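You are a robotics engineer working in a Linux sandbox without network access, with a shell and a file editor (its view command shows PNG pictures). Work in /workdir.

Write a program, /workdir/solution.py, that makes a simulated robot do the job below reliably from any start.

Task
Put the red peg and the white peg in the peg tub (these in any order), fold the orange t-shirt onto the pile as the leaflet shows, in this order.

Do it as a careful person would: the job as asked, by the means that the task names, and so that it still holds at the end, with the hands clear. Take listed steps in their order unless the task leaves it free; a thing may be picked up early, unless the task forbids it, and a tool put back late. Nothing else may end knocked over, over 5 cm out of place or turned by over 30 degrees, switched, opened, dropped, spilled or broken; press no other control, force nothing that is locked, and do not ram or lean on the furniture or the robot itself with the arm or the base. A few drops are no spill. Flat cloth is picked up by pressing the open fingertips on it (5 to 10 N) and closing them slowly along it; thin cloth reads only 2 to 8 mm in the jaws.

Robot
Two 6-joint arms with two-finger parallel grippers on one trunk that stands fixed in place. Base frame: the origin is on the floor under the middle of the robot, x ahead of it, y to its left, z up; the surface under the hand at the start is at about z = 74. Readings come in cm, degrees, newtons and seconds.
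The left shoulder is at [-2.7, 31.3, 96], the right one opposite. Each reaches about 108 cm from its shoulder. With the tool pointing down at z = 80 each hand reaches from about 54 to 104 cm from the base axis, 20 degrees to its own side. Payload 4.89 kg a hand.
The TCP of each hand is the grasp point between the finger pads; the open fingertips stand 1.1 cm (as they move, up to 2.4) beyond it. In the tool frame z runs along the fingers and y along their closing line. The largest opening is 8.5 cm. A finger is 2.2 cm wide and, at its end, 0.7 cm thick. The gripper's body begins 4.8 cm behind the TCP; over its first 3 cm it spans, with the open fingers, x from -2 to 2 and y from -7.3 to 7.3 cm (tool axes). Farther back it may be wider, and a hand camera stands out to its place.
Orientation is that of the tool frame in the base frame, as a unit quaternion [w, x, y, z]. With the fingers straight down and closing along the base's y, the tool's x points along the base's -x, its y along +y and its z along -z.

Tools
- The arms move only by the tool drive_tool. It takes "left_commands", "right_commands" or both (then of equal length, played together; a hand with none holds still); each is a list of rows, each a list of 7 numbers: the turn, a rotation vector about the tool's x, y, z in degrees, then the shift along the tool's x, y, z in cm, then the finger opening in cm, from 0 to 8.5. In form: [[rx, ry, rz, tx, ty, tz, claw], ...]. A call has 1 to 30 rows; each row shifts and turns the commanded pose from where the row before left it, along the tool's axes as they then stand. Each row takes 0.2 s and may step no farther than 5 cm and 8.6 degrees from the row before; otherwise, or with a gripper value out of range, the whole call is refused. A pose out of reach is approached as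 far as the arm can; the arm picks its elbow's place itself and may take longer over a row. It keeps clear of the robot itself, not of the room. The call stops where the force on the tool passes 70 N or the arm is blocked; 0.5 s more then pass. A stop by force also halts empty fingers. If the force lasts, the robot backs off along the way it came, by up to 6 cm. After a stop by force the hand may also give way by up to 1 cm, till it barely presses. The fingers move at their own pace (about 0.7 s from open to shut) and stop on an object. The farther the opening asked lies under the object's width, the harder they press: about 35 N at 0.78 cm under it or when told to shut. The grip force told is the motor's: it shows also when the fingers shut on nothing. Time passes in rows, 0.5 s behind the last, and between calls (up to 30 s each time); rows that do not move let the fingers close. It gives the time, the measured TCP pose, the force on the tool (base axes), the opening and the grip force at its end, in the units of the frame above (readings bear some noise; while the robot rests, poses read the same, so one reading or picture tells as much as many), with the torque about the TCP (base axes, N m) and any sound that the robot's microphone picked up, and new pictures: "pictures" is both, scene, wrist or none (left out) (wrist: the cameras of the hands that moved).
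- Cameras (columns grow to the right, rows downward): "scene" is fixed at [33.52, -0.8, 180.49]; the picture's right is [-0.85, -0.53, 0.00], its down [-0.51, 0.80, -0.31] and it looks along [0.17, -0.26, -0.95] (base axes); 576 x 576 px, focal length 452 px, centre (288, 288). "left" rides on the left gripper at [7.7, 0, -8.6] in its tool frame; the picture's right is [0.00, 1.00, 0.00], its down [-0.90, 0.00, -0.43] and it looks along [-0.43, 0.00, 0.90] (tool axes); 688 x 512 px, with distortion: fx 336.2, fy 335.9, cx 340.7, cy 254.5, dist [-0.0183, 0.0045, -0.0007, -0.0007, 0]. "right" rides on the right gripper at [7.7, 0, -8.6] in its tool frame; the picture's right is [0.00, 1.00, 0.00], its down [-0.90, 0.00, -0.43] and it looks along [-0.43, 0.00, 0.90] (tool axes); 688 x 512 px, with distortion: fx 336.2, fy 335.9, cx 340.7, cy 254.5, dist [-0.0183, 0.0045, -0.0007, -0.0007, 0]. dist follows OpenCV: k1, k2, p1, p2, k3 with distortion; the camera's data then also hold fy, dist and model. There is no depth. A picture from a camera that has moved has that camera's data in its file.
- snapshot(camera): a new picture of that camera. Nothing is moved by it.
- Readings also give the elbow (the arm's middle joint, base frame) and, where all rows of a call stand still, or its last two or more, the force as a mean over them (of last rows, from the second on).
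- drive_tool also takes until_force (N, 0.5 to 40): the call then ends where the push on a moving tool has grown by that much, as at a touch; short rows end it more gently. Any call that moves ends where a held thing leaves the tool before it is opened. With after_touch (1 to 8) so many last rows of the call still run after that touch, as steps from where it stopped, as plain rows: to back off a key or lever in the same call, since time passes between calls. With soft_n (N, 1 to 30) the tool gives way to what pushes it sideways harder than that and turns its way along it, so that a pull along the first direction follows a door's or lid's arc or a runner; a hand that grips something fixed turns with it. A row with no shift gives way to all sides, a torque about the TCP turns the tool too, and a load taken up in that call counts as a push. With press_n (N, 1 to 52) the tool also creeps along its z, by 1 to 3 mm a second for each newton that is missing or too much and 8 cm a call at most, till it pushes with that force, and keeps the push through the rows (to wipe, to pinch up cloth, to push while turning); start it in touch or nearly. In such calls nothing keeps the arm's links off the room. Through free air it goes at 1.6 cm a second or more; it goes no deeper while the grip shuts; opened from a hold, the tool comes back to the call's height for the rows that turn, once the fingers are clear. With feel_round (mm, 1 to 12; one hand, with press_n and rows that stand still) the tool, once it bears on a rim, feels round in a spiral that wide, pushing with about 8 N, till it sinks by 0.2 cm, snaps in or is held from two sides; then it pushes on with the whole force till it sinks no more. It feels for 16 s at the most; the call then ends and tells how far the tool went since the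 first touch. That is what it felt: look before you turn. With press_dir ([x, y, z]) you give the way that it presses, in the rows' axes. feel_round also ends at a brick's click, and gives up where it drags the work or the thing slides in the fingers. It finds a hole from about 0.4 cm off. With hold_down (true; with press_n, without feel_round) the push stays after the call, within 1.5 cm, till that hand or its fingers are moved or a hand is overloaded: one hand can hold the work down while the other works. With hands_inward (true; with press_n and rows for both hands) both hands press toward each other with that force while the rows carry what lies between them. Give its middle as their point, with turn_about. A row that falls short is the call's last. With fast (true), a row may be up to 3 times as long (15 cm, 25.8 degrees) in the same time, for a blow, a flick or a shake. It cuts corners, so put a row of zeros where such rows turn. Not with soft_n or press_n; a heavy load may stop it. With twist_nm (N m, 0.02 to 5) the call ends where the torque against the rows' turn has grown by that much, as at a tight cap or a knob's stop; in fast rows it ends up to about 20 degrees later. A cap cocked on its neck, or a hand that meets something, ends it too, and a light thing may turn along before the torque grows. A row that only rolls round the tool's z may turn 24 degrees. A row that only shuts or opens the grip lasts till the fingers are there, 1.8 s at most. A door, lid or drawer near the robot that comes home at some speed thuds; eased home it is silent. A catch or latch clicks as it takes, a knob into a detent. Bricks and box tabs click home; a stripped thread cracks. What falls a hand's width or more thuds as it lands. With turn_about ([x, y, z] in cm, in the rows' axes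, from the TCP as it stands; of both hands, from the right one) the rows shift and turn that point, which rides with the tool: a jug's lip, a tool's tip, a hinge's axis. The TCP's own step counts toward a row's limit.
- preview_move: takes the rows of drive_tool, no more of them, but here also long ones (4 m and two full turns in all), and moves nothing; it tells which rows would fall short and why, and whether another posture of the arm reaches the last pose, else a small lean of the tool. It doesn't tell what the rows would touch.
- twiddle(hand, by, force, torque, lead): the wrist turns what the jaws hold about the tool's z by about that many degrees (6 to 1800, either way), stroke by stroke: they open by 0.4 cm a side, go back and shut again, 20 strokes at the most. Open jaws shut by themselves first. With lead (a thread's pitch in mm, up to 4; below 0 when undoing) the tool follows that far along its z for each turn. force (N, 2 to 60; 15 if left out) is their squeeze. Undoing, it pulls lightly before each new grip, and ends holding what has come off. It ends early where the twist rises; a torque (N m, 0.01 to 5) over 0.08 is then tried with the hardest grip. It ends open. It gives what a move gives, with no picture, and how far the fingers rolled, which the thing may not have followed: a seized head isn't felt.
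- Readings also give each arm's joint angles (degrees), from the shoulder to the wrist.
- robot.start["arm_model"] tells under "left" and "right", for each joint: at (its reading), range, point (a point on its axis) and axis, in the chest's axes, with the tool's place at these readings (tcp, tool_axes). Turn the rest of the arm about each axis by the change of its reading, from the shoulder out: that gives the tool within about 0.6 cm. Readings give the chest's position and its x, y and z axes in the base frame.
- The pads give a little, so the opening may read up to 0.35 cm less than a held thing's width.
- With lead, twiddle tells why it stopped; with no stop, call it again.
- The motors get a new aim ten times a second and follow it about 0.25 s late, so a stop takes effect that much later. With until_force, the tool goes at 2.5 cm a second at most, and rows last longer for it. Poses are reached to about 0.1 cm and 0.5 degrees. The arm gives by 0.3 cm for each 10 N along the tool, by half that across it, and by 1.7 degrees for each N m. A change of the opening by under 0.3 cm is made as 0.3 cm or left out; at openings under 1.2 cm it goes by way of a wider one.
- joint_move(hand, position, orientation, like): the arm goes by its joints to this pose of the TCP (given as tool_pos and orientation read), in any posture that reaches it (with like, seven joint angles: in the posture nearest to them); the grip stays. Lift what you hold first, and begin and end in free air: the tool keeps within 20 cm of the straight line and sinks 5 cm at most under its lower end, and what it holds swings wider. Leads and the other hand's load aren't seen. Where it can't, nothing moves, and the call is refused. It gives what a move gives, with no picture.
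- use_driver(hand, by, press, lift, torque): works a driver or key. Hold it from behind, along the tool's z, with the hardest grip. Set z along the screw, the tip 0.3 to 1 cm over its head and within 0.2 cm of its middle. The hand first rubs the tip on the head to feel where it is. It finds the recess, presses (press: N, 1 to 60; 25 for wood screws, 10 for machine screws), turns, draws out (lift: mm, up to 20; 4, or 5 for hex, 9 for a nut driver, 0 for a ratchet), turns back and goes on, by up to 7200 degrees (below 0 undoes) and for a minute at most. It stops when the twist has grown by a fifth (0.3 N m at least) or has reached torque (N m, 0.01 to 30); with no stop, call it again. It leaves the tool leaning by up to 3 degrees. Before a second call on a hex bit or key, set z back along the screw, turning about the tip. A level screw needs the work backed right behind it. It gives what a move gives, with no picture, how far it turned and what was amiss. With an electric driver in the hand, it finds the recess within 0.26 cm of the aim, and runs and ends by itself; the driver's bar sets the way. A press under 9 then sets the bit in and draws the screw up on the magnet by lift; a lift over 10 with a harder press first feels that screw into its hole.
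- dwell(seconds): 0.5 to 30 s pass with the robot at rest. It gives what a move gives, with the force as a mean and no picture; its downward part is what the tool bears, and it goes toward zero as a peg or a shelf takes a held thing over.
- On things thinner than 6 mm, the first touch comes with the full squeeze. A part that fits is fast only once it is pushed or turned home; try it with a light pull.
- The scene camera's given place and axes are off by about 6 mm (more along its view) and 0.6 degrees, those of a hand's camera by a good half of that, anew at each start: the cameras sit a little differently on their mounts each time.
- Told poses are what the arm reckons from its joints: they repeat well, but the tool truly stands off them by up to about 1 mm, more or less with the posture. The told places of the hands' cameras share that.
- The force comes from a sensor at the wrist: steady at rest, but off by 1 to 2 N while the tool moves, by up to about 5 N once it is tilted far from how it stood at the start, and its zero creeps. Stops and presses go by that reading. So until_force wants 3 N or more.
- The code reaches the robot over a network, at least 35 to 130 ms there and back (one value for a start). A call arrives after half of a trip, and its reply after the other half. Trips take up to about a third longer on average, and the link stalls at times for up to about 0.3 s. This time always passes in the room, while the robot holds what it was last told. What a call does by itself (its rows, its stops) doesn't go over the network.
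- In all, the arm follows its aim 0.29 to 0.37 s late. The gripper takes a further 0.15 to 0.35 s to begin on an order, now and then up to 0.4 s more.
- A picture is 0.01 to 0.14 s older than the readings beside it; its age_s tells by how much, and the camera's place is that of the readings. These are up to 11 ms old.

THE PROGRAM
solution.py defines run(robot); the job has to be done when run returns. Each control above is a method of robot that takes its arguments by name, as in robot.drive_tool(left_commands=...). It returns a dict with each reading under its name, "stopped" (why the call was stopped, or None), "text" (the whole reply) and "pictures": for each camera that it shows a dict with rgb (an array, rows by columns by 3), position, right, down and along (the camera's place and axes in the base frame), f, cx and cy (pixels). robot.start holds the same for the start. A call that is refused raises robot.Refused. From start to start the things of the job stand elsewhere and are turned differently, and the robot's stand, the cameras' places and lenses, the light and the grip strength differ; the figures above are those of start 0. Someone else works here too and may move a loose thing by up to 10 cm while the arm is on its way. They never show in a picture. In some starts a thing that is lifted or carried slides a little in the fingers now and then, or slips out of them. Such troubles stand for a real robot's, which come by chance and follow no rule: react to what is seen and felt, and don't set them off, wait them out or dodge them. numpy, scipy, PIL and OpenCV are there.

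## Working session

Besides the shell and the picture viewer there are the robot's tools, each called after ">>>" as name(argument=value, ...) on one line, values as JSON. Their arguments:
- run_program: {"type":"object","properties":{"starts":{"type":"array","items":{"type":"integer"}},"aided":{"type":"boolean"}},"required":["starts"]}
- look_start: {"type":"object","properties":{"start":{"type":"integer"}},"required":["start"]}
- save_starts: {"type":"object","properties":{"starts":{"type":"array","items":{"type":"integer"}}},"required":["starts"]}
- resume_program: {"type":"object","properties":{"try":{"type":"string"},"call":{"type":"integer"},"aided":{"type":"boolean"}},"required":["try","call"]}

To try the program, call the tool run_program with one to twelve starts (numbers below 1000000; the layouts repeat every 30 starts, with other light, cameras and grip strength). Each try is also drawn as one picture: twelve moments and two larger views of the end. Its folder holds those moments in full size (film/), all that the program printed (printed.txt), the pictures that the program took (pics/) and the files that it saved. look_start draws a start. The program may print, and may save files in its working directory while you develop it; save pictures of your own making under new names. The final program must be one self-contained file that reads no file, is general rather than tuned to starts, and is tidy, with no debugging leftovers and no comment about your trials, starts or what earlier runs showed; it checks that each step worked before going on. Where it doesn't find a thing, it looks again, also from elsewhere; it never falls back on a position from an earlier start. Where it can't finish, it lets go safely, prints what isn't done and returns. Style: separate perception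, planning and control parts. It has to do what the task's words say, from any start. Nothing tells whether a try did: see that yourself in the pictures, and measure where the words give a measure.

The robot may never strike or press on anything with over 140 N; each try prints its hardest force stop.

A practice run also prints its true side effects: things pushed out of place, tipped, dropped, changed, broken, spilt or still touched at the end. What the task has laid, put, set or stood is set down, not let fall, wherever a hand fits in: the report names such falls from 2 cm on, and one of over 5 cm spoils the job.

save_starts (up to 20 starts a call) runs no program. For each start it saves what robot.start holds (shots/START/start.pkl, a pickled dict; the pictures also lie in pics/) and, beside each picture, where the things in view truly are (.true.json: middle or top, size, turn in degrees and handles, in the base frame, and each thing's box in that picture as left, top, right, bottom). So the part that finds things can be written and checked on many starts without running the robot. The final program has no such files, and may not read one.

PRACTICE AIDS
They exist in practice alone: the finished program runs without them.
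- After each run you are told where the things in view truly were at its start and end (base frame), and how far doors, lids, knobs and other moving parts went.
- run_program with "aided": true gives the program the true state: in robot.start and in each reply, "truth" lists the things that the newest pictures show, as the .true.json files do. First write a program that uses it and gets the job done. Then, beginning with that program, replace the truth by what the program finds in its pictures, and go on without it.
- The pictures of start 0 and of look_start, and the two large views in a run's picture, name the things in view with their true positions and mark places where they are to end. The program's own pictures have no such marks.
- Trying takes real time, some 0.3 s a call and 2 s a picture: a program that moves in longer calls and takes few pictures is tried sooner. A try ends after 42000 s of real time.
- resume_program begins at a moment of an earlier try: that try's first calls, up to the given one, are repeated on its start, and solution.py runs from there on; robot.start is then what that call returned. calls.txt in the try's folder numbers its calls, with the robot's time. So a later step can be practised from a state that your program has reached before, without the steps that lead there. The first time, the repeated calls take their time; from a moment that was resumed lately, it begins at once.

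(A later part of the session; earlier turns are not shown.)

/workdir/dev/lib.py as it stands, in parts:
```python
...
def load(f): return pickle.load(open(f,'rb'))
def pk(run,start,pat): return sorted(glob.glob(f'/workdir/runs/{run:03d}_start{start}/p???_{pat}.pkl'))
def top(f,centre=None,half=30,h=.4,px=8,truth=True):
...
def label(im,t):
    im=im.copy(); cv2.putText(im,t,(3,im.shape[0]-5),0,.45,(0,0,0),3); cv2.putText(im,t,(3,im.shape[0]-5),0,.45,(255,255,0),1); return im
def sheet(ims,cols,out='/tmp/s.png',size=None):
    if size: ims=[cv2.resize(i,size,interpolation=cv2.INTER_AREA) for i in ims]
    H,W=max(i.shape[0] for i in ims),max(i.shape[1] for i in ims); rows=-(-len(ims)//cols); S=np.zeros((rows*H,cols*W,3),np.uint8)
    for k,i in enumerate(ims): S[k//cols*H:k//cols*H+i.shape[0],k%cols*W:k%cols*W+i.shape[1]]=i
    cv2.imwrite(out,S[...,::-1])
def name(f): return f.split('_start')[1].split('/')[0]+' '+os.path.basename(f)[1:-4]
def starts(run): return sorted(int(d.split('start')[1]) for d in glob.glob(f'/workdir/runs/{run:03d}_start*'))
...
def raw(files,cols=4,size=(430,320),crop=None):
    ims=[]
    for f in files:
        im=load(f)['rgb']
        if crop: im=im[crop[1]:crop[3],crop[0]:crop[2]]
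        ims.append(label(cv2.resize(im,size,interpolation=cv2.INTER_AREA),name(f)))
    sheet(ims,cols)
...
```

```bash
cd /workdir; for s in 243 249 256 258 248 260 262 263; do echo == $s; awk '/plan s5/{f=1} f' runs/016_start$s/log.txt | grep -vE 'plan s5|picture|truth|^     (left|right)' | tail -n 22 | cut -c1-215; done
```

```text
== 243
  t=332.1 real=6918 n=5   l:[17.8, -18.0, 5.6, 97.6, 10.9, -0.4] w=0.41 F=[2.8, 2.7, 1.0] r:[20.4, -5.4, 6.1, 97.7, -16.6, -23.7] w=0.32 F=[-4.2, -1.9, 0.4]
  t=334.3 real=7062 n=2   l:[17.8, -18.0, 5.6, 97.6, 10.8, -0.5] w=2.48 F=[0.6, 0.2, 0.3] r:[20.5, -5.4, 6.1, 97.7, -16.5, -23.8] w=2.51 F=[-0.3, -0.3, 0.5]
  t=336.0 real=7142 n=5   l:[22.4, -17.4, 5.9, 97.6, 10.9, -0.1] w=2.48 F=[0.0, 0.1, -0.2] r:[26.5, -4.5, 6.5, 97.3, -18.5, -22.3] w=2.51 F=[-0.5, -0.7, 1.0]
  t=337.7 real=7180 n=2   l:[22.4, -17.4, 5.9, 97.6, 11.0, -0.1] w=3.59 F=[0.3, 0.0, -0.4] r:[26.5, -4.5, 6.5, 97.3, -18.5, -22.3] w=3.65 F=[-0.3, 0.1, 1.2]
  t=338.8 real=7199 n=2   l:[22.4, -17.4, 12.9, 97.6, 11.0, -0.1] w=3.59 F=[0.2, -0.5, -0.1] r:[26.5, -4.4, 13.4, 97.4, -18.5, -22.2] w=3.65 F=[-0.7, -0.2, 0.5]
  t=346.0 real=7223 n=28   l:[-56.5, 36.1, 37.9, 85.2, 0.2, 0.3] w=3.59 F=[-0.2, -0.2, 0.2] r:[17.1, -6.2, 38.4, 75.0, -2.7, -9.7] w=8.53 F=[0.5, -0.1, 0.4]
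MEAS s5 up True floor 4.2 at [11.8, -11.5] 6.4 off goal [-3.8, 0.4] -1.2 len 22.6 tips [[22.3, 7.3], [21.2, -4.9]] misfit 5.3 ['its edges are off those of the pile'] 
   plan s6 2.5 cost 5.3 pen 0 {'l': [19.2, -3.4, 6.4], 'r': [20.0, -15.5, 6.4]} to [15.6, -11.4, 7.6] 1.7s
   plan s6 2.5 cost 5.3 pen 0 {'l': [19.2, -3.4, 6.4], 'r': [20.0, -15.5, 6.4]} to [15.6, -11.4, 7.6] 1.7s
  t=355.1 real=7256 n=24   l:[19.0, -3.5, 11.0, -83.6, -6.0, -0.7] w=7.91 F=[-0.6, 0.6, 1.4] r:[19.9, -15.6, 10.9, 96.1, -7.0, 7.1] w=6.72 F=[0.3, 0.2, 0.4]
  t=356.2 real=7270 n=2   l:[19.2, -3.4, 5.0, -83.6, -6.0, -0.7] w=7.91 F=[-0.3, 0.4, 0.8] r:[20.0, -15.5, 4.9, 96.6, -6.9, 7.4] w=6.72 F=[0.1, 0.7, 0.4]
  t=361.5 real=7644 n=22 {'press_n': 12}  l:[15.5, -3.7, 4.6, -83.7, -5.7, -0.8] w=0.51 F=[3.7, -1.9, 9.7] r:[16.8, -15.7, 4.5, 96.6, -6.3, 7.7] w=0.68 F=[5.5, -2.5, 12.4]
   LEFT BEHIND 0.0
   LEFT BEHIND 2.1
  t=364.7 real=8158 n=2   r:[16.7, -15.7, 4.7, 96.7, -6.5, 7.7] w=2.48 F=[0.6, -0.1, 0.2]
  t=365.6 real=8325 n=1   r:[16.5, -15.9, 6.9, 96.6, -6.7, 7.3] w=2.48 F=[0.9, 0.4, -0.5]
  t=367.6 real=8571 n=2   r:[20.0, -15.6, 10.9, 96.6, -6.7, 7.3] w=6.72 F=[-0.3, 1.0, -0.6]
  t=368.7 real=8719 n=2   r:[19.9, -15.5, 5.0, 96.3, -7.0, 7.4] w=6.72 F=[0.4, -0.1, -0.1]
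  t=373.3 real=9384 n=19 {'press_n': 15}  r:[16.8, -15.7, 4.5, 96.4, -6.8, 7.5] w=0.43 F=[5.7, -4.8, 14.1]
  t=375.8 real=9734 n=2   l:[15.4, -3.8, 4.7, -83.8, -6.3, -0.8] w=3.65 F=[-0.7, 0.3, 0.4] r:[16.9, -15.7, 4.6, 96.5, -6.8, 7.5] w=3.59 F=[1.0, 0.0, -0.1]
CAPPED
END
== 249
  t=295.3 real=5938 n=26   l:[18.9, 17.3, 7.6, -89.6, -15.7, -0.4] w=6.84 F=[-0.8, -0.1, -0.2] r:[18.9, 5.3, 7.3, -89.3, -16.3, 23.8] w=6.69 F=[-1.5, -0.3, -1.4]
  t=296.4 real=5946 n=2   l:[18.6, 17.5, 1.4, -89.5, -16.2, -0.2] w=6.84 F=[-0.9, 0.3, -0.8] r:[18.9, 5.3, 1.4, -89.3, -16.2, 23.7] w=6.69 F=[-1.1, -0.1, -0.7]
  t=302.0 real=6191 n=20 {'press_n': 12}  l:[15.1, 17.4, 0.4, -89.0, -16.2, 0.1] w=0.84 F=[-4.9, 1.1, 21.1] r:[15.4, 5.6, 0.4, -89.6, -16.3, 24.7] w=0.59 F=[2.1, -1.0, 14.5]
   LEFT BEHIND 0.0
   LEFT BEHIND 0.0
  t=309.1 real=6578 n=30   l:[-1.0, -10.7, 23.2, 49.9, 4.8, 9.6] w=0.64 F=[0.8, 0.5, -1.0] r:[6.9, -1.4, 23.3, 50.5, -19.5, -10.8] w=0.53 F=[-1.2, -1.4, -0.9]
  t=311.4 real=6725 n=8   l:[2.4, -16.9, 23.3, 89.9, 5.9, 9.0] w=0.64 F=[0.6, 1.0, -1.2] r:[2.5, -4.8, 23.4, 90.1, -18.7, -23.1] w=0.48 F=[-0.5, -1.6, -0.2]
  t=313.5 real=6816 n=7   l:[12.0, -17.1, 14.7, 90.1, 5.6, 9.7] w=0.64 F=[0.2, 1.1, -0.8] r:[12.0, -4.9, 14.8, 90.0, -21.5, -19.2] w=0.48 F=[-1.3, -2.3, 0.2]
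FOLD [2.7, -10.5] -0.0 offset 0.1 each [np.float64(-0.3), np.float64(-0.2)]
  t=315.3 real=6929 n=5   l:[19.7, -17.0, 6.0, 90.0, 5.5, 9.3] w=0.64 F=[0.3, 1.0, 0.1] r:[19.7, -4.9, 5.9, 90.2, -23.7, -16.8] w=0.48 F=[-1.5, -2.1, 1.1]
  t=317.0 real=7037 n=2   l:[19.8, -17.1, 5.9, 90.0, 5.5, 9.3] w=2.44 F=[0.0, 0.1, -0.7] r:[19.7, -4.9, 5.9, 90.1, -23.9, -17.3] w=2.49 F=[-0.3, -2.0, -0.7]
  t=318.5 real=7105 n=4   l:[25.2, -17.1, 6.2, 89.6, 5.9, 9.3] w=2.44 F=[0.2, 0.2, -1.0] r:[25.2, -4.9, 6.2, 90.1, -24.8, -15.3] w=2.49 F=[-0.8, -1.4, -0.4]
  t=320.2 real=7177 n=2   l:[25.2, -17.1, 6.2, 89.6, 6.0, 9.3] w=3.63 F=[-0.1, 0.1, -1.0] r:[25.2, -4.9, 6.1, 90.1, -24.8, -15.3] w=3.61 F=[-0.8, -1.2, -0.7]
  t=321.3 real=7218 n=2   l:[25.2, -17.1, 13.2, 89.6, 6.0, 9.3] w=3.63 F=[0.1, 0.3, -1.3] r:[25.2, -4.9, 13.1, 89.9, -24.6, -15.2] w=3.61 F=[-0.4, -1.5, -0.9]
  t=328.3 real=7241 n=28   l:[-52.2, 35.4, 38.2, 85.5, -0.2, -0.1] w=3.63 F=[0.5, 0.6, -0.1] r:[16.0, -5.4, 38.4, 79.6, -1.9, -9.5] w=8.51 F=[0.1, -0.1, -0.6]
MEAS s5 up True floor 4.2 at [15.0, -10.9] 3.4 off goal [0.1, -0.5] 3.4 len 21.7 tips [[20.3, 5.1], [21.5, -7.1]] misfit 1.5 [] 
  t=333.0 real=7259 n=18   l:[-51.9, 35.8, 38.0, 84.6, 0.2, 0.2] w=3.63 F=[-0.1, 0.1, -0.7] r:[54.5, -71.1, 38.0, 4.9, -0.5, 0.2] w=8.51 F=[0.1, 0.7, -0.4]
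END
== 256
  t=311.2 real=6231 n=26   l:[25.0, 29.0, 7.5, 90.5, -16.0, -16.2] w=7.2 F=[-0.2, -2.2, -0.3] r:[24.7, 16.8, 7.4, 91.0, -15.9, 11.9] w=6.71 F=[-0.5, 0.7, 0.6]
  t=312.3 real=6241 n=2   l:[25.1, 29.1, 1.5, 90.5, -16.0, -16.2] w=7.2 F=[-0.2, -2.1, -0.6] r:[24.9, 16.9, 1.4, 90.9, -16.2, 11.5] w=6.71 F=[-0.8, 0.4, 0.1]
  t=318.0 real=6545 n=20 {'press_n': 12}  l:[21.4, 29.0, 0.4, 90.9, -15.7, -16.1] w=1.69 F=[-0.7, -2.1, 19.0] r:[21.8, 16.9, 0.7, 90.9, -16.2, 11.7] w=1.09 F=[1.6, 1.6, 12.9]
   LEFT BEHIND 0.0
   LEFT BEHIND 0.0
  t=325.0 real=7058 n=30   l:[10.2, -3.9, 22.6, -35.5, -17.1, -9.1] w=0.91 F=[-0.2, -0.6, -0.9] r:[0.2, 3.2, 22.8, -35.6, 22.1, 0.2] w=0.88 F=[1.5, -0.2, -1.0]
  t=327.9 real=7536 n=11   l:[2.6, -16.5, 22.7, -89.5, -25.2, 14.7] w=0.91 F=[0.3, 0.7, -1.8] r:[2.4, -4.4, 22.9, -89.5, 21.7, -3.4] w=0.83 F=[0.6, 0.1, -0.2]
  t=329.9 real=8012 n=6   l:[11.7, -16.4, 14.2, -89.8, -26.1, 12.3] w=0.91 F=[-0.2, 0.2, -1.2] r:[11.6, -4.3, 14.2, -89.6, 21.1, -6.3] w=0.83 F=[0.8, -0.8, -0.7]
FOLD [2.7, -10.8] 0.4 offset nan each [np.float64(-0.1), nan]
  t=331.6 real=8296 n=4   l:[18.9, -16.4, 5.9, -89.6, -16.9, 9.5] w=0.96 F=[-0.4, 1.1, 1.7] r:[18.9, -4.2, 6.0, -89.5, 20.3, -8.9] w=0.83 F=[-0.8, -1.5, 2.0]
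  t=332.9 real=8523 n=2   l:[18.9, -16.4, 5.8, -89.6, -16.9, 9.5] w=2.55 F=[0.1, -0.1, -0.5] r:[18.8, -4.2, 6.0, -90.0, 20.3, -9.1] w=2.44 F=[0.9, -0.3, -0.3]
  t=334.5 real=8707 n=4   l:[24.4, -16.3, 6.2, -89.6, -16.9, 8.6] w=2.55 F=[0.2, -0.2, -0.7] r:[24.4, -4.0, 6.2, -89.3, 19.6, -9.8] w=2.47 F=[0.3, -0.4, -0.7]
  t=336.4 real=8896 n=2   l:[24.4, -16.3, 6.2, -89.6, -16.8, 8.6] w=3.64 F=[0.1, 0.0, -0.7] r:[24.4, -4.0, 6.2, -89.3, 19.7, -9.7] w=3.64 F=[0.1, 0.1, -0.8]
  t=337.5 real=8992 n=2   l:[24.4, -16.4, 13.1, -89.6, -16.8, 8.6] w=3.64 F=[-0.1, -0.3, -1.6] r:[24.4, -4.1, 13.2, -89.3, 19.7, -9.7] w=3.69 F=[0.4, 0.1, -1.2]
  t=345.5 real=9029 n=30   l:[23.7, 59.9, 33.0, 16.4, -0.2, -0.1] w=3.64 F=[0.3, -0.7, -0.4] r:[18.5, -11.6, 33.0, 18.8, -0.1, -0.2] w=8.53 F=[0.3, 0.5, -0.9]
  t=348.3 real=9040 n=6   l:[20.5, 83.5, 38.3, 39.6, -0.3, 0.1] w=3.64 F=[0.4, -0.6, -0.3] r:[19.2, -7.8, 38.2, 33.2, -8.4, -5.2] w=8.53 F=[0.1, -0.1, -0.4]
MEAS s5 up True floor 4.2 at [14.1, -10.6] -0.7 off goal [-0.6, 0.1] -1.1 len 21.1 tips [[21.0, 6.3], [20.3, -5.9]] misfit 1.4 [] 
  t=353.2 real=9063 n=15   l:[20.5, 83.7, 37.9, 39.6, 0.2, -0.2] w=3.64 F=[0.1, -0.6, 0.3] r:[19.1, -67.2, 38.2, -40.7, -0.2, -0.3] w=8.53 F=[0.2, -0.4, -0.5]
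END
== 258
  t=314.2 real=5576 n=27   l:[16.3, 19.6, 7.5, -86.8, -16.8, 15.2] w=6.72 F=[-0.1, -1.2, 0.5] r:[17.0, 7.3, 7.0, -87.0, -17.9, 38.7] w=6.81 F=[2.9, 0.3, 0.0]
  t=315.5 real=5590 n=2   l:[16.2, 19.6, 1.3, -86.4, -16.8, 11.2] w=6.72 F=[0.0, -0.4, 0.8] r:[16.9, 7.4, 1.4, -86.3, -18.4, 39.1] w=6.81 F=[3.3, 0.5, 0.1]
  t=322.2 real=5979 n=20 {'press_n': 12}  l:[12.9, 19.5, 0.3, -86.7, -16.3, 11.5] w=0.69 F=[2.9, -1.3, 13.9] r:[13.2, 7.8, 0.4, -86.3, -18.8, 40.0] w=0.76 F=[1.9, 2.0, 20.2]
   LEFT BEHIND 0.0
   LEFT BEHIND 0.0
  t=329.6 real=6357 n=30   l:[-0.8, -7.1, 23.0, 40.1, 20.6, 0.8] w=0.53 F=[1.6, -1.0, 0.4] r:[8.3, 0.9, 22.4, 39.8, -18.5, 1.5] w=0.6 F=[-1.4, 0.5, -0.4]
  t=332.2 real=6491 n=9   l:[3.3, -14.8, 23.1, 84.4, 8.9, 19.4] w=0.53 F=[2.1, 0.8, 0.2] r:[4.4, -2.4, 22.4, 84.2, -19.4, -10.3] w=0.6 F=[-2.2, -0.7, -1.4]
  t=335.1 real=6652 n=6   l:[12.2, -15.6, 14.4, 84.6, 9.8, 20.0] w=0.53 F=[1.1, -0.6, 1.3] r:[13.5, -3.6, 14.4, 84.4, -20.8, -7.4] w=0.6 F=[-1.6, -0.1, -1.4]
FOLD [3.9, -8.5] -5.6 offset nan each [nan, np.float64(3.2)]
  t=336.9 real=6776 n=4   l:[19.5, -16.4, 6.0, 84.5, 10.2, 19.5] w=0.53 F=[0.9, 0.0, 2.0] r:[20.7, -4.3, 5.9, 84.4, -21.6, -5.3] w=0.6 F=[-1.6, -0.2, 0.6]
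  t=338.7 real=6869 n=2   l:[19.5, -16.4, 6.0, 84.5, 10.2, 19.5] w=2.53 F=[0.5, -1.0, 2.0] r:[20.8, -4.2, 5.9, 84.4, -21.1, -5.2] w=2.53 F=[-0.6, 0.4, -1.0]
  t=340.3 real=6935 n=4   l:[25.0, -17.1, 6.2, 84.5, 10.1, 19.5] w=2.53 F=[0.3, -1.1, 2.0] r:[26.3, -4.9, 6.2, 84.7, -22.0, -3.8] w=2.53 F=[-0.5, 0.3, -1.5]
  t=343.1 real=7043 n=2   l:[25.1, -17.0, 6.2, 84.5, 10.2, 19.5] w=3.63 F=[0.6, -1.5, 1.6] r:[26.3, -4.9, 6.2, 84.7, -22.0, -3.8] w=3.61 F=[-0.6, 1.0, -1.6]
  t=344.3 real=7080 n=2   l:[25.2, -17.0, 13.1, 84.5, 10.2, 19.5] w=3.63 F=[0.6, -1.1, 2.0] r:[26.2, -4.9, 13.2, 84.8, -22.0, -3.7] w=3.61 F=[0.0, 0.0, -1.4]
  t=352.1 real=7106 n=28   l:[-55.9, 31.6, 38.1, 84.9, -0.1, 0.0] w=3.63 F=[-0.1, -0.1, 0.5] r:[15.5, -10.5, 41.3, 76.2, -0.1, 0.2] w=8.49 F=[0.3, 0.0, -1.1]
MEAS s5 up True floor 4.2 at [14.5, -8.7] -9.9 off goal [-1.4, 0.9] -4.3 len 20.5 tips [[20.3, 5.3], [20.1, -6.9]] misfit 2.2 [] 
  t=357.8 real=7128 n=18   l:[-56.2, 31.5, 38.1, 84.9, 0.0, 0.0] w=3.63 F=[0.3, 0.0, -0.3] r:[50.5, -75.3, 38.5, 4.9, 0.2, -0.3] w=8.49 F=[0.4, 1.1, -0.8]
END
== 248
MEAS s5 up True floor 0.0 at [14.1, 22.7] -94.0 off goal [-0.7, 0.1] -4.0 len 22.2 tips [[21.4, 6.0], [22.1, -6.2]] 
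  t=330.0 real=6444 n=30   l:[19.4, 14.1, 7.4, -184.0, -11.0, 16.5] w=6.72 F=[0.3, 1.2, 0.9] r:[7.3, 14.8, 7.4, -3.7, 13.3, 15.2] w=7.37 F=[0.9, 0.5, 1.0]
  t=331.9 real=6450 n=2   l:[19.6, 14.2, 1.4, -183.8, -10.8, 17.0] w=6.72 F=[0.4, 1.0, 0.2] r:[7.4, 14.7, 1.5, -4.3, 13.4, 14.9] w=7.37 F=[0.4, -0.6, 1.1]
  t=337.4 real=6730 n=20 {'press_n': 12}  l:[19.9, 17.5, 0.5, -183.8, -10.5, 17.0] w=0.92 F=[-0.5, -1.8, 13.5] r:[7.8, 18.4, 0.5, -4.3, 13.6, 15.5] w=0.81 F=[2.2, -3.2, 12.4]
   LEFT BEHIND 0.0
   LEFT BEHIND 0.0
  t=343.8 real=7126 n=27   l:[5.1, -4.2, 22.5, -86.3, -11.4, -1.8] w=0.76 F=[-0.1, 0.0, 0.6] r:[5.8, -16.3, 22.8, 93.9, -8.7, 6.9] w=0.68 F=[0.6, 0.8, -0.3]
  t=345.6 real=7250 n=6   l:[13.7, -3.7, 14.2, -86.0, -10.6, -2.4] w=0.76 F=[0.4, 0.5, 0.9] r:[14.6, -15.9, 14.0, 94.0, -8.1, 7.3] w=0.68 F=[0.4, 0.3, 0.6]
FOLD [5.4, -10.3] 3.9 offset 0.9 each [np.float64(1.1), np.float64(0.9)]
  t=347.8 real=7376 n=6   l:[5.0, -4.4, 23.0, -85.8, -10.7, -2.3] w=0.76 F=[0.4, 0.7, 0.2] r:[5.8, -16.6, 23.0, 93.8, -8.1, 7.3] w=0.68 F=[0.7, 1.7, 0.4]
  t=349.1 real=7440 n=3   l:[5.0, -4.4, 22.6, -86.3, -10.8, -1.6] w=0.76 F=[0.3, -0.2, 0.4] r:[5.9, -16.6, 23.4, 94.2, -8.7, 7.3] w=0.68 F=[0.9, 1.0, -0.6]
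  t=350.9 real=7530 n=6   l:[13.5, -3.8, 13.9, -85.8, -10.9, -2.7] w=0.76 F=[0.3, 0.3, 1.1] r:[14.7, -15.9, 14.3, 94.2, -8.0, 7.3] w=0.68 F=[0.3, 0.7, 0.3]
FOLD [5.4, -10.3] 3.9 offset 0.5 each [np.float64(0.6), np.float64(0.7)]
  t=352.6 real=7710 n=4   l:[20.5, -3.2, 5.9, -86.2, -10.5, -3.1] w=0.76 F=[0.2, -0.2, 2.1] r:[22.0, -15.5, 6.0, 93.7, -7.8, 7.8] w=0.68 F=[-0.4, 1.0, 1.3]
  t=354.1 real=7879 n=2   l:[20.6, -3.2, 5.8, -86.2, -10.4, -3.6] w=2.57 F=[0.6, 0.1, 0.8] r:[22.0, -15.5, 6.0, 93.7, -7.8, 8.0] w=2.48 F=[1.6, -0.2, 0.2]
  t=355.5 real=8009 n=4   l:[25.8, -3.0, 6.3, -86.2, -10.4, -3.6] w=2.57 F=[0.1, 1.0, 1.0] r:[27.6, -15.1, 6.2, 93.7, -7.9, 7.9] w=2.48 F=[0.5, 1.6, 0.2]
  t=357.2 real=8160 n=2   l:[25.9, -3.0, 6.2, -86.2, -10.0, -3.6] w=3.65 F=[0.4, 0.8, 0.5] r:[27.6, -15.1, 6.2, 93.7, -7.8, 8.0] w=3.56 F=[1.0, 1.2, 0.1]
  t=358.2 real=8230 n=2   l:[25.9, -3.0, 13.1, -86.2, -10.2, -3.7] w=3.65 F=[0.9, 0.5, 0.4] r:[27.6, -15.0, 13.2, 93.7, -7.7, 7.9] w=3.56 F=[1.7, -0.4, -0.3]
  t=363.8 real=8257 n=22   l:[-0.5, 84.8, 38.0, 40.3, 0.2, 0.1] w=3.65 F=[0.5, 0.6, 0.5] r:[20.2, -7.6, 38.3, 22.8, -9.0, -4.0] w=8.48 F=[0.3, 0.0, -0.7]
MEAS s5 up True floor 4.2 at [16.0, -9.8] 4.8 off goal [0.5, -0.2] 0.8 len 22.4 tips [[22.2, 6.3], [21.9, -5.9]] misfit 0.4 [] 
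  t=368.8 real=8287 n=15   l:[-0.4, 84.8, 38.0, 39.7, -0.3, -0.2] w=3.65 F=[-0.2, 0.5, 0.3] r:[-0.4, -65.8, 38.1, -40.3, -0.0, -0.1] w=8.48 F=[0.4, 0.8, 0.2]
END
== 260
  t=336.3 real=6405 n=4   l:[19.3, 130.2, 38.1, 40.4, 0.1, -0.3] w=3.6 F=[-0.7, 0.8, 0.2] r:[34.6, 42.7, 34.1, 29.2, -8.7, -5.2] w=8.48 F=[-0.3, 0.2, 0.5]
MEAS s5 up True floor 0.0 at [29.7, 40.1] 82.6 off goal [0.1, 0.3] -7.9 len 22.2 tips [[22.1, 5.9], [21.6, -6.3]] 
  t=372.7 real=6602 n=28   l:[24.8, 49.4, 6.6, 2.5, 12.3, -11.1] w=7.2 F=[-1.5, 1.4, 0.0] r:[37.1, 47.5, 7.2, 172.9, -9.5, -10.8] w=6.68 F=[-0.4, 0.8, 0.6]
  t=373.8 real=6618 n=2   l:[25.1, 49.2, 1.2, 2.5, 12.7, -10.9] w=7.2 F=[-1.1, 1.2, -0.1] r:[37.0, 47.4, 1.1, 172.8, -9.4, -10.8] w=6.68 F=[0.4, 0.6, 0.1]
  t=379.6 real=6957 n=20 {'press_n': 12}  l:[25.3, 45.6, 0.5, 2.7, 12.9, -11.3] w=0.79 F=[0.1, 3.5, 12.0] r:[36.7, 44.3, 0.5, 172.6, -9.4, -10.6] w=0.95 F=[0.3, 3.3, 10.7]
   LEFT BEHIND 0.0
   LEFT BEHIND 0.0
  t=386.7 real=7404 n=30   l:[6.3, -0.3, 22.5, -61.9, -9.7, -36.6] w=0.72 F=[-0.2, 1.0, -0.6] r:[9.8, -11.9, 22.8, 108.0, -12.0, -14.9] w=0.76 F=[-0.1, 1.7, 0.4]
  t=388.4 real=7488 n=5   l:[4.1, -6.1, 22.5, -71.2, -8.4, -47.1] w=0.68 F=[-1.0, -0.4, -1.7] r:[5.9, -18.1, 22.9, 98.5, -18.6, -22.7] w=0.76 F=[-0.1, 3.1, 1.1]
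  t=390.4 real=7628 n=7   l:[12.8, -4.7, 14.2, -71.4, -1.1, -58.0] w=0.68 F=[-1.5, -0.7, -2.1] r:[14.6, -16.8, 14.0, 98.9, -20.8, -7.8] w=0.76 F=[-0.6, 3.4, 1.1]
FOLD [5.0, -11.8] 8.7 offset -2.8 each [np.float64(-6.6), np.float64(0.9)]
  t=392.6 real=7954 n=7   l:[4.1, -6.0, 23.1, -71.3, -8.0, -47.3] w=0.68 F=[-0.5, -0.1, -0.8] r:[6.0, -18.2, 23.2, 98.8, -18.0, -22.4] w=0.76 F=[-0.7, 2.9, 0.8]
  t=393.9 real=8104 n=3   l:[4.1, -6.1, 24.3, -71.3, -8.0, -47.1] w=0.68 F=[-0.8, -1.7, -3.0] r:[5.9, -18.0, 21.8, 98.6, -18.4, -22.4] w=0.76 F=[-0.3, 4.6, 2.7]
  t=396.1 real=8459 n=8   l:[13.3, -4.7, 14.8, -71.4, -1.8, -58.4] w=0.68 F=[-1.5, -1.5, -1.7] r:[14.1, -16.9, 13.4, 98.4, -21.2, -7.5] w=0.76 F=[-0.2, 4.0, 1.7]
FOLD [5.0, -11.8] 8.7 offset nan each [np.float64(-6.5), nan]
  t=398.0 real=8744 n=4   l:[21.0, -3.5, 6.2, -71.4, 24.8, -61.3] w=0.68 F=[-3.4, -1.8, -1.6] r:[20.7, -15.8, 5.8, 99.0, -19.7, -9.4] w=0.76 F=[-0.2, 3.9, 3.2]
  t=399.8 real=8994 n=2   l:[21.1, -3.4, 6.1, -71.4, 24.8, -61.2] w=2.48 F=[-1.9, 1.8, -0.5] r:[20.7, -15.8, 5.8, 98.8, -19.8, -9.3] w=2.48 F=[0.1, 0.4, 0.8]
  t=401.3 real=9136 n=4   l:[26.7, -2.5, 6.4, -71.2, 27.8, -60.1] w=2.48 F=[-3.0, 1.6, -1.4] r:[25.8, -15.2, 6.1, 98.5, -18.7, -11.4] w=2.48 F=[0.1, 0.3, 0.2]
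  t=402.8 real=9297 n=2   l:[26.7, -2.5, 6.4, -71.2, 27.8, -60.1] w=3.6 F=[-2.0, 1.7, -1.3] r:[25.8, -15.2, 6.1, 98.5, -18.7, -11.4] w=3.56 F=[-0.2, 0.4, 0.3]
  t=403.9 real=9386 n=2   l:[26.7, -2.5, 13.3, -71.2, 27.7, -60.0] w=3.6 F=[-2.1, 1.5, -1.5] r:[25.8, -15.2, 13.1, 98.5, -18.5, -11.4] w=3.56 F=[-0.2, 0.2, 0.2]
CAPPED
END
== 262
   LEFT BEHIND 0.0
   LEFT BEHIND 0.0
  t=305.6 real=6910 n=25   l:[31.9, 18.0, 19.9, -179.7, -8.2, 7.7] w=0.72 F=[-0.3, -1.5, -0.2] r:[19.9, 18.0, 20.0, 0.6, 10.3, -15.8] w=0.68 F=[-0.3, -0.4, -1.1]
  t=308.1 real=7053 n=8   l:[32.0, 27.2, 10.2, -180.3, -8.5, 7.1] w=0.72 F=[-0.2, -1.8, 0.0] r:[19.7, 27.0, 10.1, -0.1, 12.0, -14.8] w=0.68 F=[0.6, 0.0, -0.5]
FOLD [26.0, 18.0] 90.0 offset 0.3 each [np.float64(0.6), np.float64(0.1)]
  t=309.8 real=7166 n=4   l:[32.1, 34.4, 1.8, -179.9, -9.0, 6.0] w=0.72 F=[0.1, -2.1, 1.6] r:[19.9, 34.5, 1.8, 0.0, 13.6, -13.6] w=0.68 F=[0.5, -0.1, 0.3]
  t=311.2 real=7251 n=2   l:[32.1, 34.4, 1.7, -179.9, -9.0, 6.0] w=2.53 F=[0.3, -1.9, -0.1] r:[19.9, 34.5, 1.8, 0.0, 13.6, -13.6] w=2.49 F=[0.1, 0.2, -0.8]
  t=312.7 real=7317 n=4   l:[32.0, 40.0, 2.0, -179.9, -9.6, 5.6] w=2.53 F=[0.6, -3.1, 0.2] r:[19.9, 40.0, 2.0, 0.0, 14.3, -12.3] w=2.49 F=[0.2, 0.1, -0.3]
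  t=314.4 real=7377 n=2   l:[32.0, 40.0, 2.0, -180.0, -9.8, 5.3] w=3.65 F=[0.5, -2.3, 0.2] r:[19.8, 40.0, 2.0, 0.0, 14.4, -12.2] w=3.59 F=[0.4, 0.2, -0.2]
  t=315.4 real=7419 n=2   l:[32.1, 39.9, 9.1, -180.0, -9.8, 5.3] w=3.65 F=[0.5, -1.8, -0.3] r:[19.8, 40.0, 9.0, 0.0, 14.3, -12.2] w=3.59 F=[0.0, 0.0, -0.9]
  t=322.6 real=7445 n=30   l:[14.5, 106.2, 38.2, -320.0, 0.1, -0.1] w=3.65 F=[0.5, -0.5, -0.2] r:[30.1, 33.5, 34.0, 38.8, -7.4, -6.4] w=8.51 F=[0.2, 0.7, -0.3]
MEAS s5 up True floor 0.0 at [26.1, 33.9] 93.1 off goal [3.9, -0.1] 3.1 len 20.6 tips [[20.5, 7.0], [19.9, -5.2]] 
  t=333.5 real=7485 n=27   l:[18.8, 41.3, 7.2, 3.2, 8.8, -15.2] w=7.32 F=[0.5, 0.0, 0.4] r:[30.8, 41.4, 7.5, 183.3, -11.5, -16.8] w=6.73 F=[0.0, 1.4, -0.6]
  t=334.6 real=7489 n=2   l:[18.7, 41.1, 1.5, 3.2, 9.0, -15.7] w=7.32 F=[1.0, -0.4, 0.5] r:[30.9, 41.4, 1.4, 183.1, -10.8, -16.7] w=6.73 F=[-0.1, 0.9, -0.3]
  t=339.4 real=7818 n=20 {'press_n': 12}  l:[18.9, 37.5, 0.4, 3.4, 9.1, -15.7] w=0.97 F=[1.8, 2.6, 12.6] r:[31.2, 38.2, 0.6, 183.0, -10.7, -16.8] w=0.8 F=[-1.1, 3.8, 11.2]
   LEFT BEHIND 0.0
   LEFT BEHIND 0.0
  t=346.4 real=9094 n=30   l:[5.6, -3.4, 21.0, -88.0, -7.1, -8.5] w=0.84 F=[0.2, -1.9, -0.2] r:[6.4, -15.7, 20.8, 92.3, -0.1, 0.2] w=0.68 F=[0.2, 1.8, 0.1]
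  t=348.3 real=9538 n=6   l:[13.9, -3.0, 13.1, -87.7, -5.9, -9.1] w=0.84 F=[0.6, -1.1, -0.5] r:[14.2, -15.2, 13.0, 92.5, -0.3, -0.0] w=0.68 F=[-0.4, 1.3, 0.2]
  t=349.9 real=9721 n=2   l:[13.8, -3.0, 13.0, -87.7, -5.7, -9.1] w=3.65 F=[0.8, -0.6, -0.4] r:[14.3, -15.2, 13.1, 92.4, -0.1, 0.1] w=3.55 F=[0.0, 0.7, 0.1]
CAPPED
END
== 263
  t=374.8 real=7175 n=22   l:[22.1, 21.1, 7.5, -73.3, -12.1, -16.0] w=6.72 F=[0.7, -0.2, -0.8] r:[26.0, 9.6, 7.6, -73.6, -20.0, 10.9] w=7.05 F=[-0.4, -0.6, -0.1]
  t=375.9 real=7188 n=2   l:[22.2, 21.0, 1.5, -73.3, -11.7, -16.4] w=6.72 F=[0.5, -0.3, 0.0] r:[25.8, 9.4, 1.5, -73.5, -20.0, 10.9] w=7.05 F=[-0.3, -0.3, 0.0]
  t=380.8 real=7398 n=20 {'press_n': 12}  l:[19.0, 20.0, 0.3, -73.1, -11.4, -16.2] w=0.72 F=[3.2, -1.6, 11.2] r:[22.5, 8.6, 0.5, -73.4, -19.8, 11.2] w=0.64 F=[2.8, -0.3, 12.5]
   LEFT BEHIND 0.0
   LEFT BEHIND 0.0
  t=387.9 real=8127 n=30   l:[0.5, -10.8, 23.2, 52.3, 16.6, 8.8] w=0.6 F=[0.7, -0.4, -0.2] r:[7.9, -1.2, 23.1, 52.9, -19.3, -0.4] w=0.56 F=[-0.6, -0.1, -0.1]
  t=390.1 real=8421 n=8   l:[2.2, -17.0, 23.3, 88.7, 2.6, 18.9] w=0.6 F=[0.4, 0.1, -1.1] r:[2.5, -4.9, 23.2, 89.1, -18.3, -13.1] w=0.56 F=[-0.2, -1.3, -0.6]
  t=392.2 real=8672 n=7   l:[11.4, -17.2, 14.5, 88.7, 2.5, 19.0] w=0.6 F=[0.3, 0.7, -0.8] r:[11.7, -5.0, 14.6, 88.9, -19.4, -9.7] w=0.56 F=[-1.2, -1.2, 0.4]
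FOLD [2.4, -10.5] -1.1 offset nan each [nan, np.float64(2.6)]
  t=393.9 real=8913 n=4   l:[18.9, -17.3, 6.0, 89.1, 1.9, 18.7] w=0.6 F=[-0.2, 0.8, 0.2] r:[19.2, -5.1, 6.0, 89.0, -20.8, -7.2] w=0.56 F=[-1.5, -1.5, 0.9]
  t=395.4 real=9083 n=2   l:[18.9, -17.3, 5.9, 89.0, 2.0, 18.6] w=2.52 F=[-0.2, -0.9, -0.4] r:[19.1, -5.1, 5.9, 89.0, -20.7, -7.4] w=2.44 F=[-0.1, -0.9, 0.1]
  t=397.7 real=9286 n=4   l:[24.5, -17.5, 6.2, 89.2, 2.1, 19.0] w=2.52 F=[-0.6, -0.6, -0.7] r:[24.7, -5.2, 6.2, 88.8, -21.6, -5.9] w=2.44 F=[-0.2, -0.5, 0.1]
  t=399.4 real=9437 n=2   l:[24.5, -17.5, 6.2, 89.2, 2.1, 19.0] w=3.6 F=[-0.5, -0.7, -0.9] r:[24.5, -5.2, 6.2, 88.8, -21.6, -5.9] w=3.64 F=[-0.5, -1.2, -0.3]
CAPPED
END
```

```bash
cd /workdir; awk '/plan s5/{f=1} f' runs/016_start243/log.txt | grep -vE 'plan s5|truth|^     (left|right)' | head -n 42 | cut -c1-215; grep -B4 -A2 'MEAS s5' runs/016_start243/log.txt | head -8 | cut -c1-250; cat > /tmp/t4.py <<'E'
from lib import *
fs=pk(16,243,'s5*')
raw(fs[:12],4,size=(480,357))
E
dev/py /tmp/t4.py
```

```text
  t=295.0 real=5009 n=26   l:[16.2, 19.7, 7.4, -85.7, -16.3, 7.1] w=7.24 F=[-1.1, 0.5, 0.7] r:[16.7, 7.5, 7.6, -85.6, -18.6, 30.9] w=6.67 F=[0.9, 0.9, 0.4]
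  t=296.3 real=5013 n=3   l:[16.0, 19.6, 1.4, -85.7, -16.5, 2.7] w=7.24 F=[-0.1, 0.3, 0.6] r:[16.7, 7.4, 1.4, -85.5, -18.2, 30.7] w=6.67 F=[0.6, 0.7, -0.5]
   picture 57 s5x0 left
   picture 58 s5x0 right
  t=301.1 real=5306 n=20 {'press_n': 12}  l:[12.4, 19.4, 0.5, -85.5, -16.4, 3.1] w=0.41 F=[0.6, -1.2, 11.4] r:[13.2, 7.6, 0.2, -85.6, -18.6, 31.5] w=0.41 F=[5.2, -0.3, 15.6]
   picture 59 s5x1 left
   picture 60 s5x1 right
   picture 61 s5 left
   LEFT BEHIND 0.2
   picture 62 s5 right
   LEFT BEHIND 0.2
  t=308.1 real=5641 n=30   l:[-1.6, -8.6, 22.6, 36.5, 10.9, 0.9] w=0.41 F=[0.6, -0.1, -1.0] r:[7.9, -1.4, 22.2, 36.5, -20.4, -9.4] w=0.35 F=[-0.5, 0.4, -0.5]
  t=311.2 real=5878 n=12   l:[4.5, -19.6, 22.7, 97.4, 11.2, -1.3] w=0.41 F=[0.7, 1.0, -0.6] r:[2.8, -7.5, 22.2, 97.5, -11.3, -27.9] w=0.32 F=[-0.6, -1.5, 0.2]
  t=313.6 real=5993 n=6   l:[13.2, -18.6, 13.9, 97.7, 10.7, -0.5] w=0.41 F=[0.8, 0.8, -0.7] r:[11.7, -6.5, 14.0, 97.7, -14.5, -24.8] w=0.32 F=[-1.6, -1.5, 0.0]
   picture 63 s5 left
   picture 64 s5 right
FOLD [3.8, -13.0] 7.6 offset -1.9 each [np.float64(-3.1), np.float64(-0.8)]
  t=315.8 real=6090 n=6   l:[4.7, -19.7, 23.0, 97.7, 10.8, -0.6] w=0.41 F=[0.3, 0.7, -0.7] r:[3.0, -7.6, 23.0, 97.4, -11.5, -27.0] w=0.32 F=[-0.5, -1.5, 0.3]
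  t=317.1 real=6141 n=3   l:[4.6, -19.8, 22.0, 97.6, 11.1, -0.7] w=0.41 F=[0.8, 0.7, 0.0] r:[3.1, -7.7, 23.7, 97.5, -11.1, -26.7] w=0.32 F=[-1.1, -1.3, -0.4]
  t=319.1 real=6254 n=6   l:[12.8, -18.7, 13.4, 97.5, 11.0, -0.8] w=0.41 F=[1.0, 1.2, 0.1] r:[12.0, -6.5, 14.3, 97.9, -14.6, -25.3] w=0.32 F=[-1.1, -1.3, -0.4]
   picture 65 s5 left
   picture 66 s5 right
FOLD [3.8, -13.0] 7.6 offset -1.9 each [nan, np.float64(-0.6)]
  t=321.2 real=6352 n=6   l:[4.6, -19.8, 22.0, 97.6, 10.8, -0.4] w=0.41 F=[1.0, 0.9, -0.3] r:[3.0, -7.6, 23.8, 97.3, -11.4, -26.6] w=0.32 F=[-0.9, -1.5, -0.6]
  t=322.5 real=6406 n=3   l:[4.8, -19.7, 21.0, 97.4, 11.2, -0.5] w=0.41 F=[0.8, 1.3, 0.3] r:[3.1, -7.7, 24.5, 97.8, -11.2, -26.8] w=0.32 F=[-1.0, -2.5, -0.1]
  t=324.6 real=6504 n=7   l:[12.3, -18.7, 12.8, 97.8, 11.0, -0.9] w=0.41 F=[1.1, 1.1, -0.1] r:[12.4, -6.5, 14.8, 97.3, -14.6, -25.6] w=0.32 F=[-1.8, -1.6, 0.5]
   picture 67 s5 left
   picture 68 s5 right
FOLD [3.8, -13.0] 7.6 offset -1.6 each [nan, np.float64(0.2)]
  t=326.9 real=6641 n=7   l:[4.6, -19.7, 21.0, 97.6, 11.1, -0.5] w=0.41 F=[1.1, 1.1, -0.2] r:[3.0, -7.7, 24.4, 97.7, -11.3, -26.5] w=0.32 F=[-1.0, -2.1, 0.0]
  t=328.2 real=6717 n=3   l:[4.8, -19.7, 20.0, 97.5, 10.8, -0.8] w=0.41 F=[2.2, 2.7, 1.6] r:[3.1, -7.7, 25.0, 97.7, -11.2, -26.6] w=0.32 F=[-2.4, -2.9, -1.2]
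  t=330.4 real=6813 n=7   l:[11.9, -18.8, 12.4, 97.6, 11.0, -0.4] w=0.41 F=[0.9, 1.2, 0.4] r:[12.6, -6.4, 15.1, 97.5, -14.8, -25.7] w=0.32 F=[-2.0, -1.9, -0.1]
  t=332.1 real=6918 n=5   l:[17.8, -18.0, 5.6, 97.6, 10.9, -0.4] w=0.41 F=[2.8, 2.7, 1.0] r:[20.4, -5.4, 6.1, 97.7, -16.6, -23.7] w=0.32 F=[-4.2, -1.9, 0.4]
  t=334.3 real=7062 n=2   l:[17.8, -18.0, 5.6, 97.6, 10.8, -0.5] w=2.48 F=[0.6, 0.2, 0.3] r:[20.5, -5.4, 6.1, 97.7, -16.5, -23.8] w=2.51 F=[-0.3, -0.3, 0.5]
  t=336.0 real=7142 n=5   l:[22.4, -17.4, 5.9, 97.6, 10.9, -0.1] w=2.48 F=[0.0, 0.1, -0.2] r:[26.5, -4.5, 6.5, 97.3, -18.5, -22.3] w=2.51 F=[-0.5, -0.7, 1.0]
   picture 69 s5x2 left
   picture 70 s5x2 right
  t=337.7 real=7180 n=2   l:[22.4, -17.4, 5.9, 97.6, 11.0, -0.1] w=3.59 F=[0.3, 0.0, -0.4] r:[26.5, -4.5, 6.5, 97.3, -18.5, -22.3] w=3.65 F=[-0.3, 0.1, 1.2]
  t=338.8 real=7199 n=2   l:[22.4, -17.4, 12.9, 97.6, 11.0, -0.1] w=3.59 F=[0.2, -0.5, -0.1] r:[26.5, -4.4, 13.4, 97.4, -18.5, -22.2] w=3.65 F=[-0.7, -0.2, 0.5]
  t=346.0 real=7223 n=28   l:[-56.5, 36.1, 37.9, 85.2, 0.2, 0.3] w=3.59 F=[-0.2, -0.2, 0.2] r:[17.1, -6.2, 38.4, 75.0, -2.7, -9.7] w=8.53 F=[0.5, -0.1, 0.4]
   picture 71 s5 right
MEAS s5 up True floor 4.2 at [11.8, -11.5] 6.4 off goal [-3.8, 0.4] -1.2 len 22.6 tips [[22.3, 7.3], [21.2, -4.9]] misfit 5.3 ['its edges are off those of the pile'] 
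PILE [15.6, -11.4] 7.6 [22.6, 18.8] true [15.9, -11.8, 3.1] 8.0
  t=258.0 real=4811 n=18   l:[5.1, 12.3, 37.1, 23.0, 0.0, -0.4] w=8.53 F=[-0.6, 0.2, -0.3] r:[50.2, -70.1, 37.9, 5.0, -0.1, -0.2] w=8.48 F=[1.1, -0.7, 0.2]
   picture 56 s5 left
   truth s5 {'centre': [6.2, 12.2, 0.8], 'corners': [[17.1, 2.6, 0.2], [19.2, 21.8, 0.2], [-3.0, 21.2, -1.7], [-2.6, 2.7, -0.1]], 'top_z': 77.7, 'own_corners': [[13.2, 8.6, 1.7], [15.6, 20.9, 1.6], [8.3, 7.1, 2.3], [10.9, 11.8, 0.9]], 'lies_open': 0.
MEAS s5 up False floor 0.0 at [8.0, 12.2] 4.4 off goal [2.0, -0.3] 6.4 len 23.0 tips [[21.9, 6.8], [21.3, -5.4]] 
     left [9.6, 10.3, 10.6, 10.9, 11.0] 
     right [-9.9, -10.2, -10.5, -10.8, -10.9]
--
```

View /tmp/s.png

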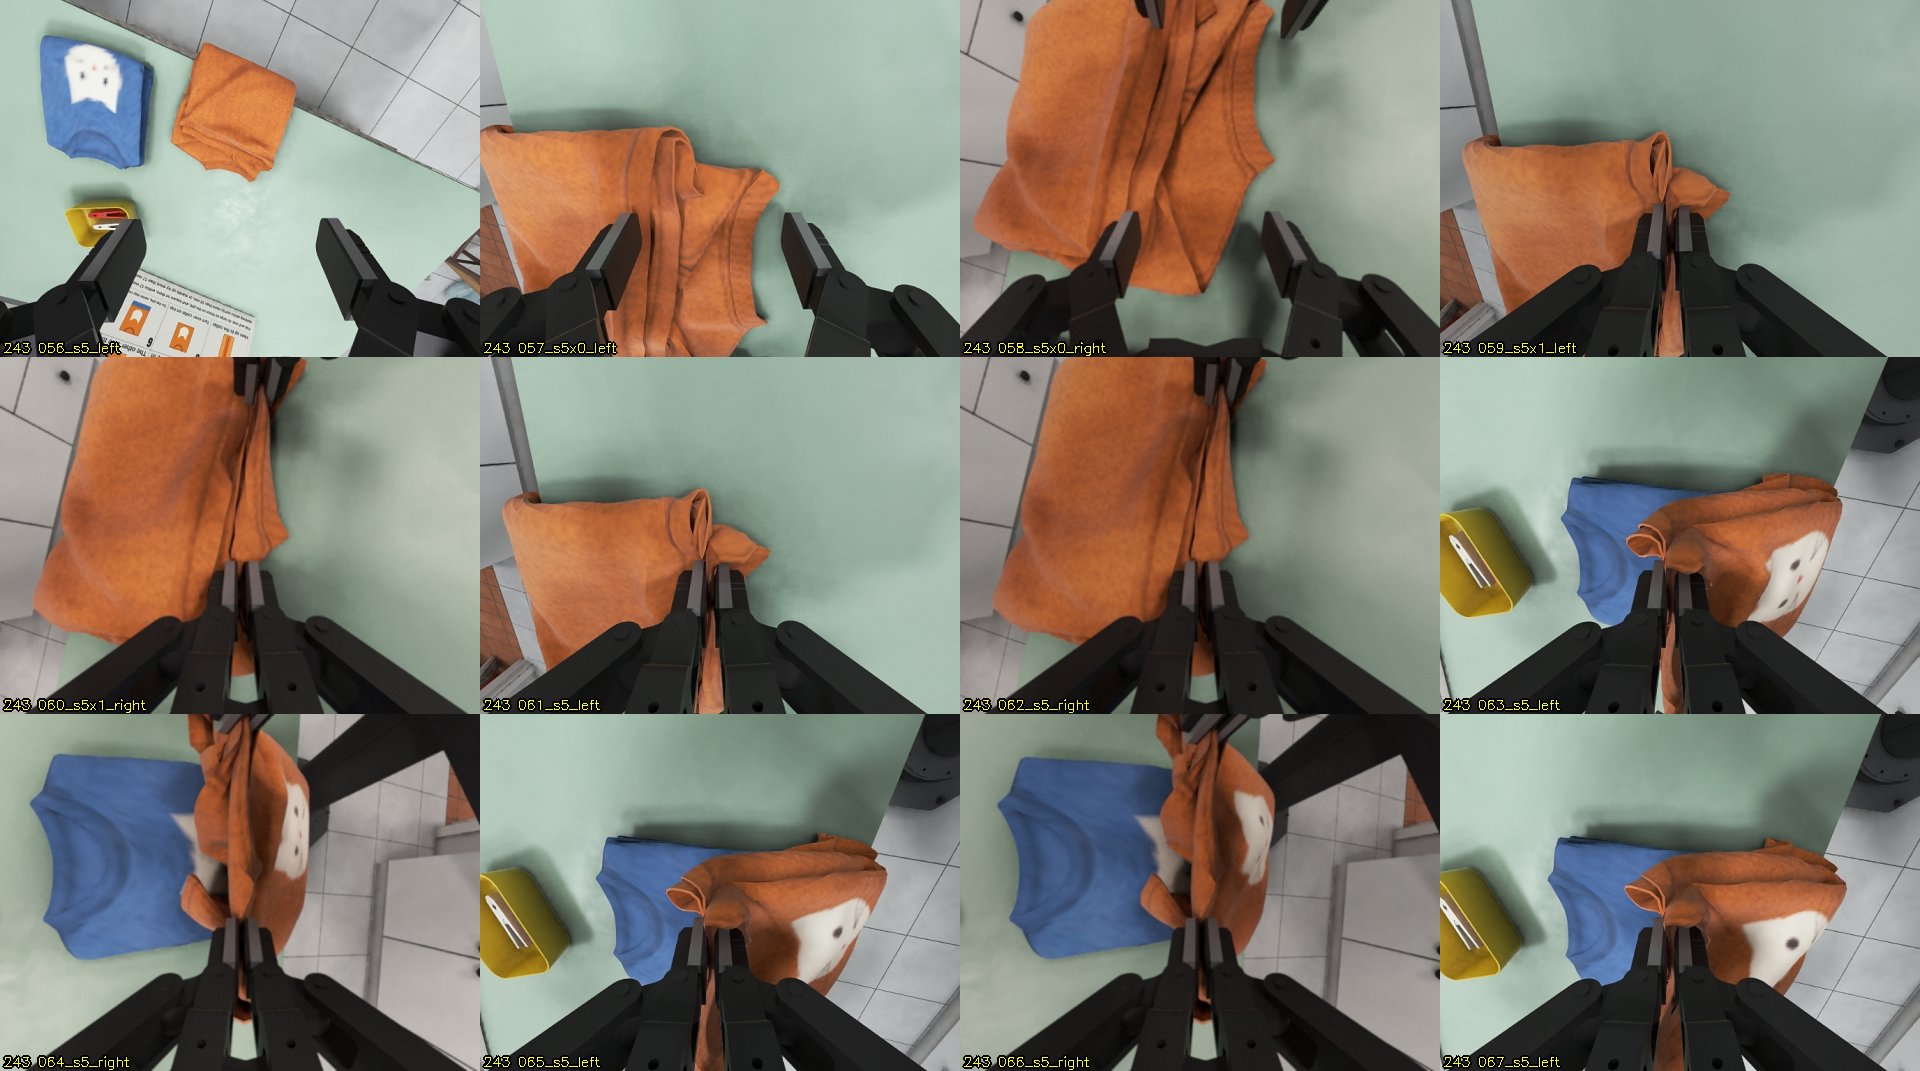

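```bash
cd /workdir; cat > /tmp/t4.py <<'E'
from lib import *
ims=[]
for s in starts(16):
    s3=[f for f in pk(16,s,'s3_*') if load(f)['spots'][f.split('_')[-1][:-4]][2]>20]
    s4=[f for f in pk(16,s,'s4_*') if load(f)['spots'][f.split('_')[-1][:-4]][2]>25]
    s5=[f for f in pk(16,s,'s5_*') if load(f)['spots'][f.split('_')[-1][:-4]][2]>25]
    for f in (s3[0],s4[0],s5[1]):
        T=load(f)['truth'].get('orange t-shirt'); c=np.mean(T['corners'],0)[:2]
        ims.append(label(top(f,centre=c,half=25,px=6.4,h=.8),name(f)))
sheet(ims,6)
E
dev/py /tmp/t4.py
```

```text
Traceback (most recent call last):
  File "/tmp/t4.py", line 7, in <module>
    for f in (s3[0],s4[0],s5[1]):
                          ~~^^^
IndexError: list index out of range
```

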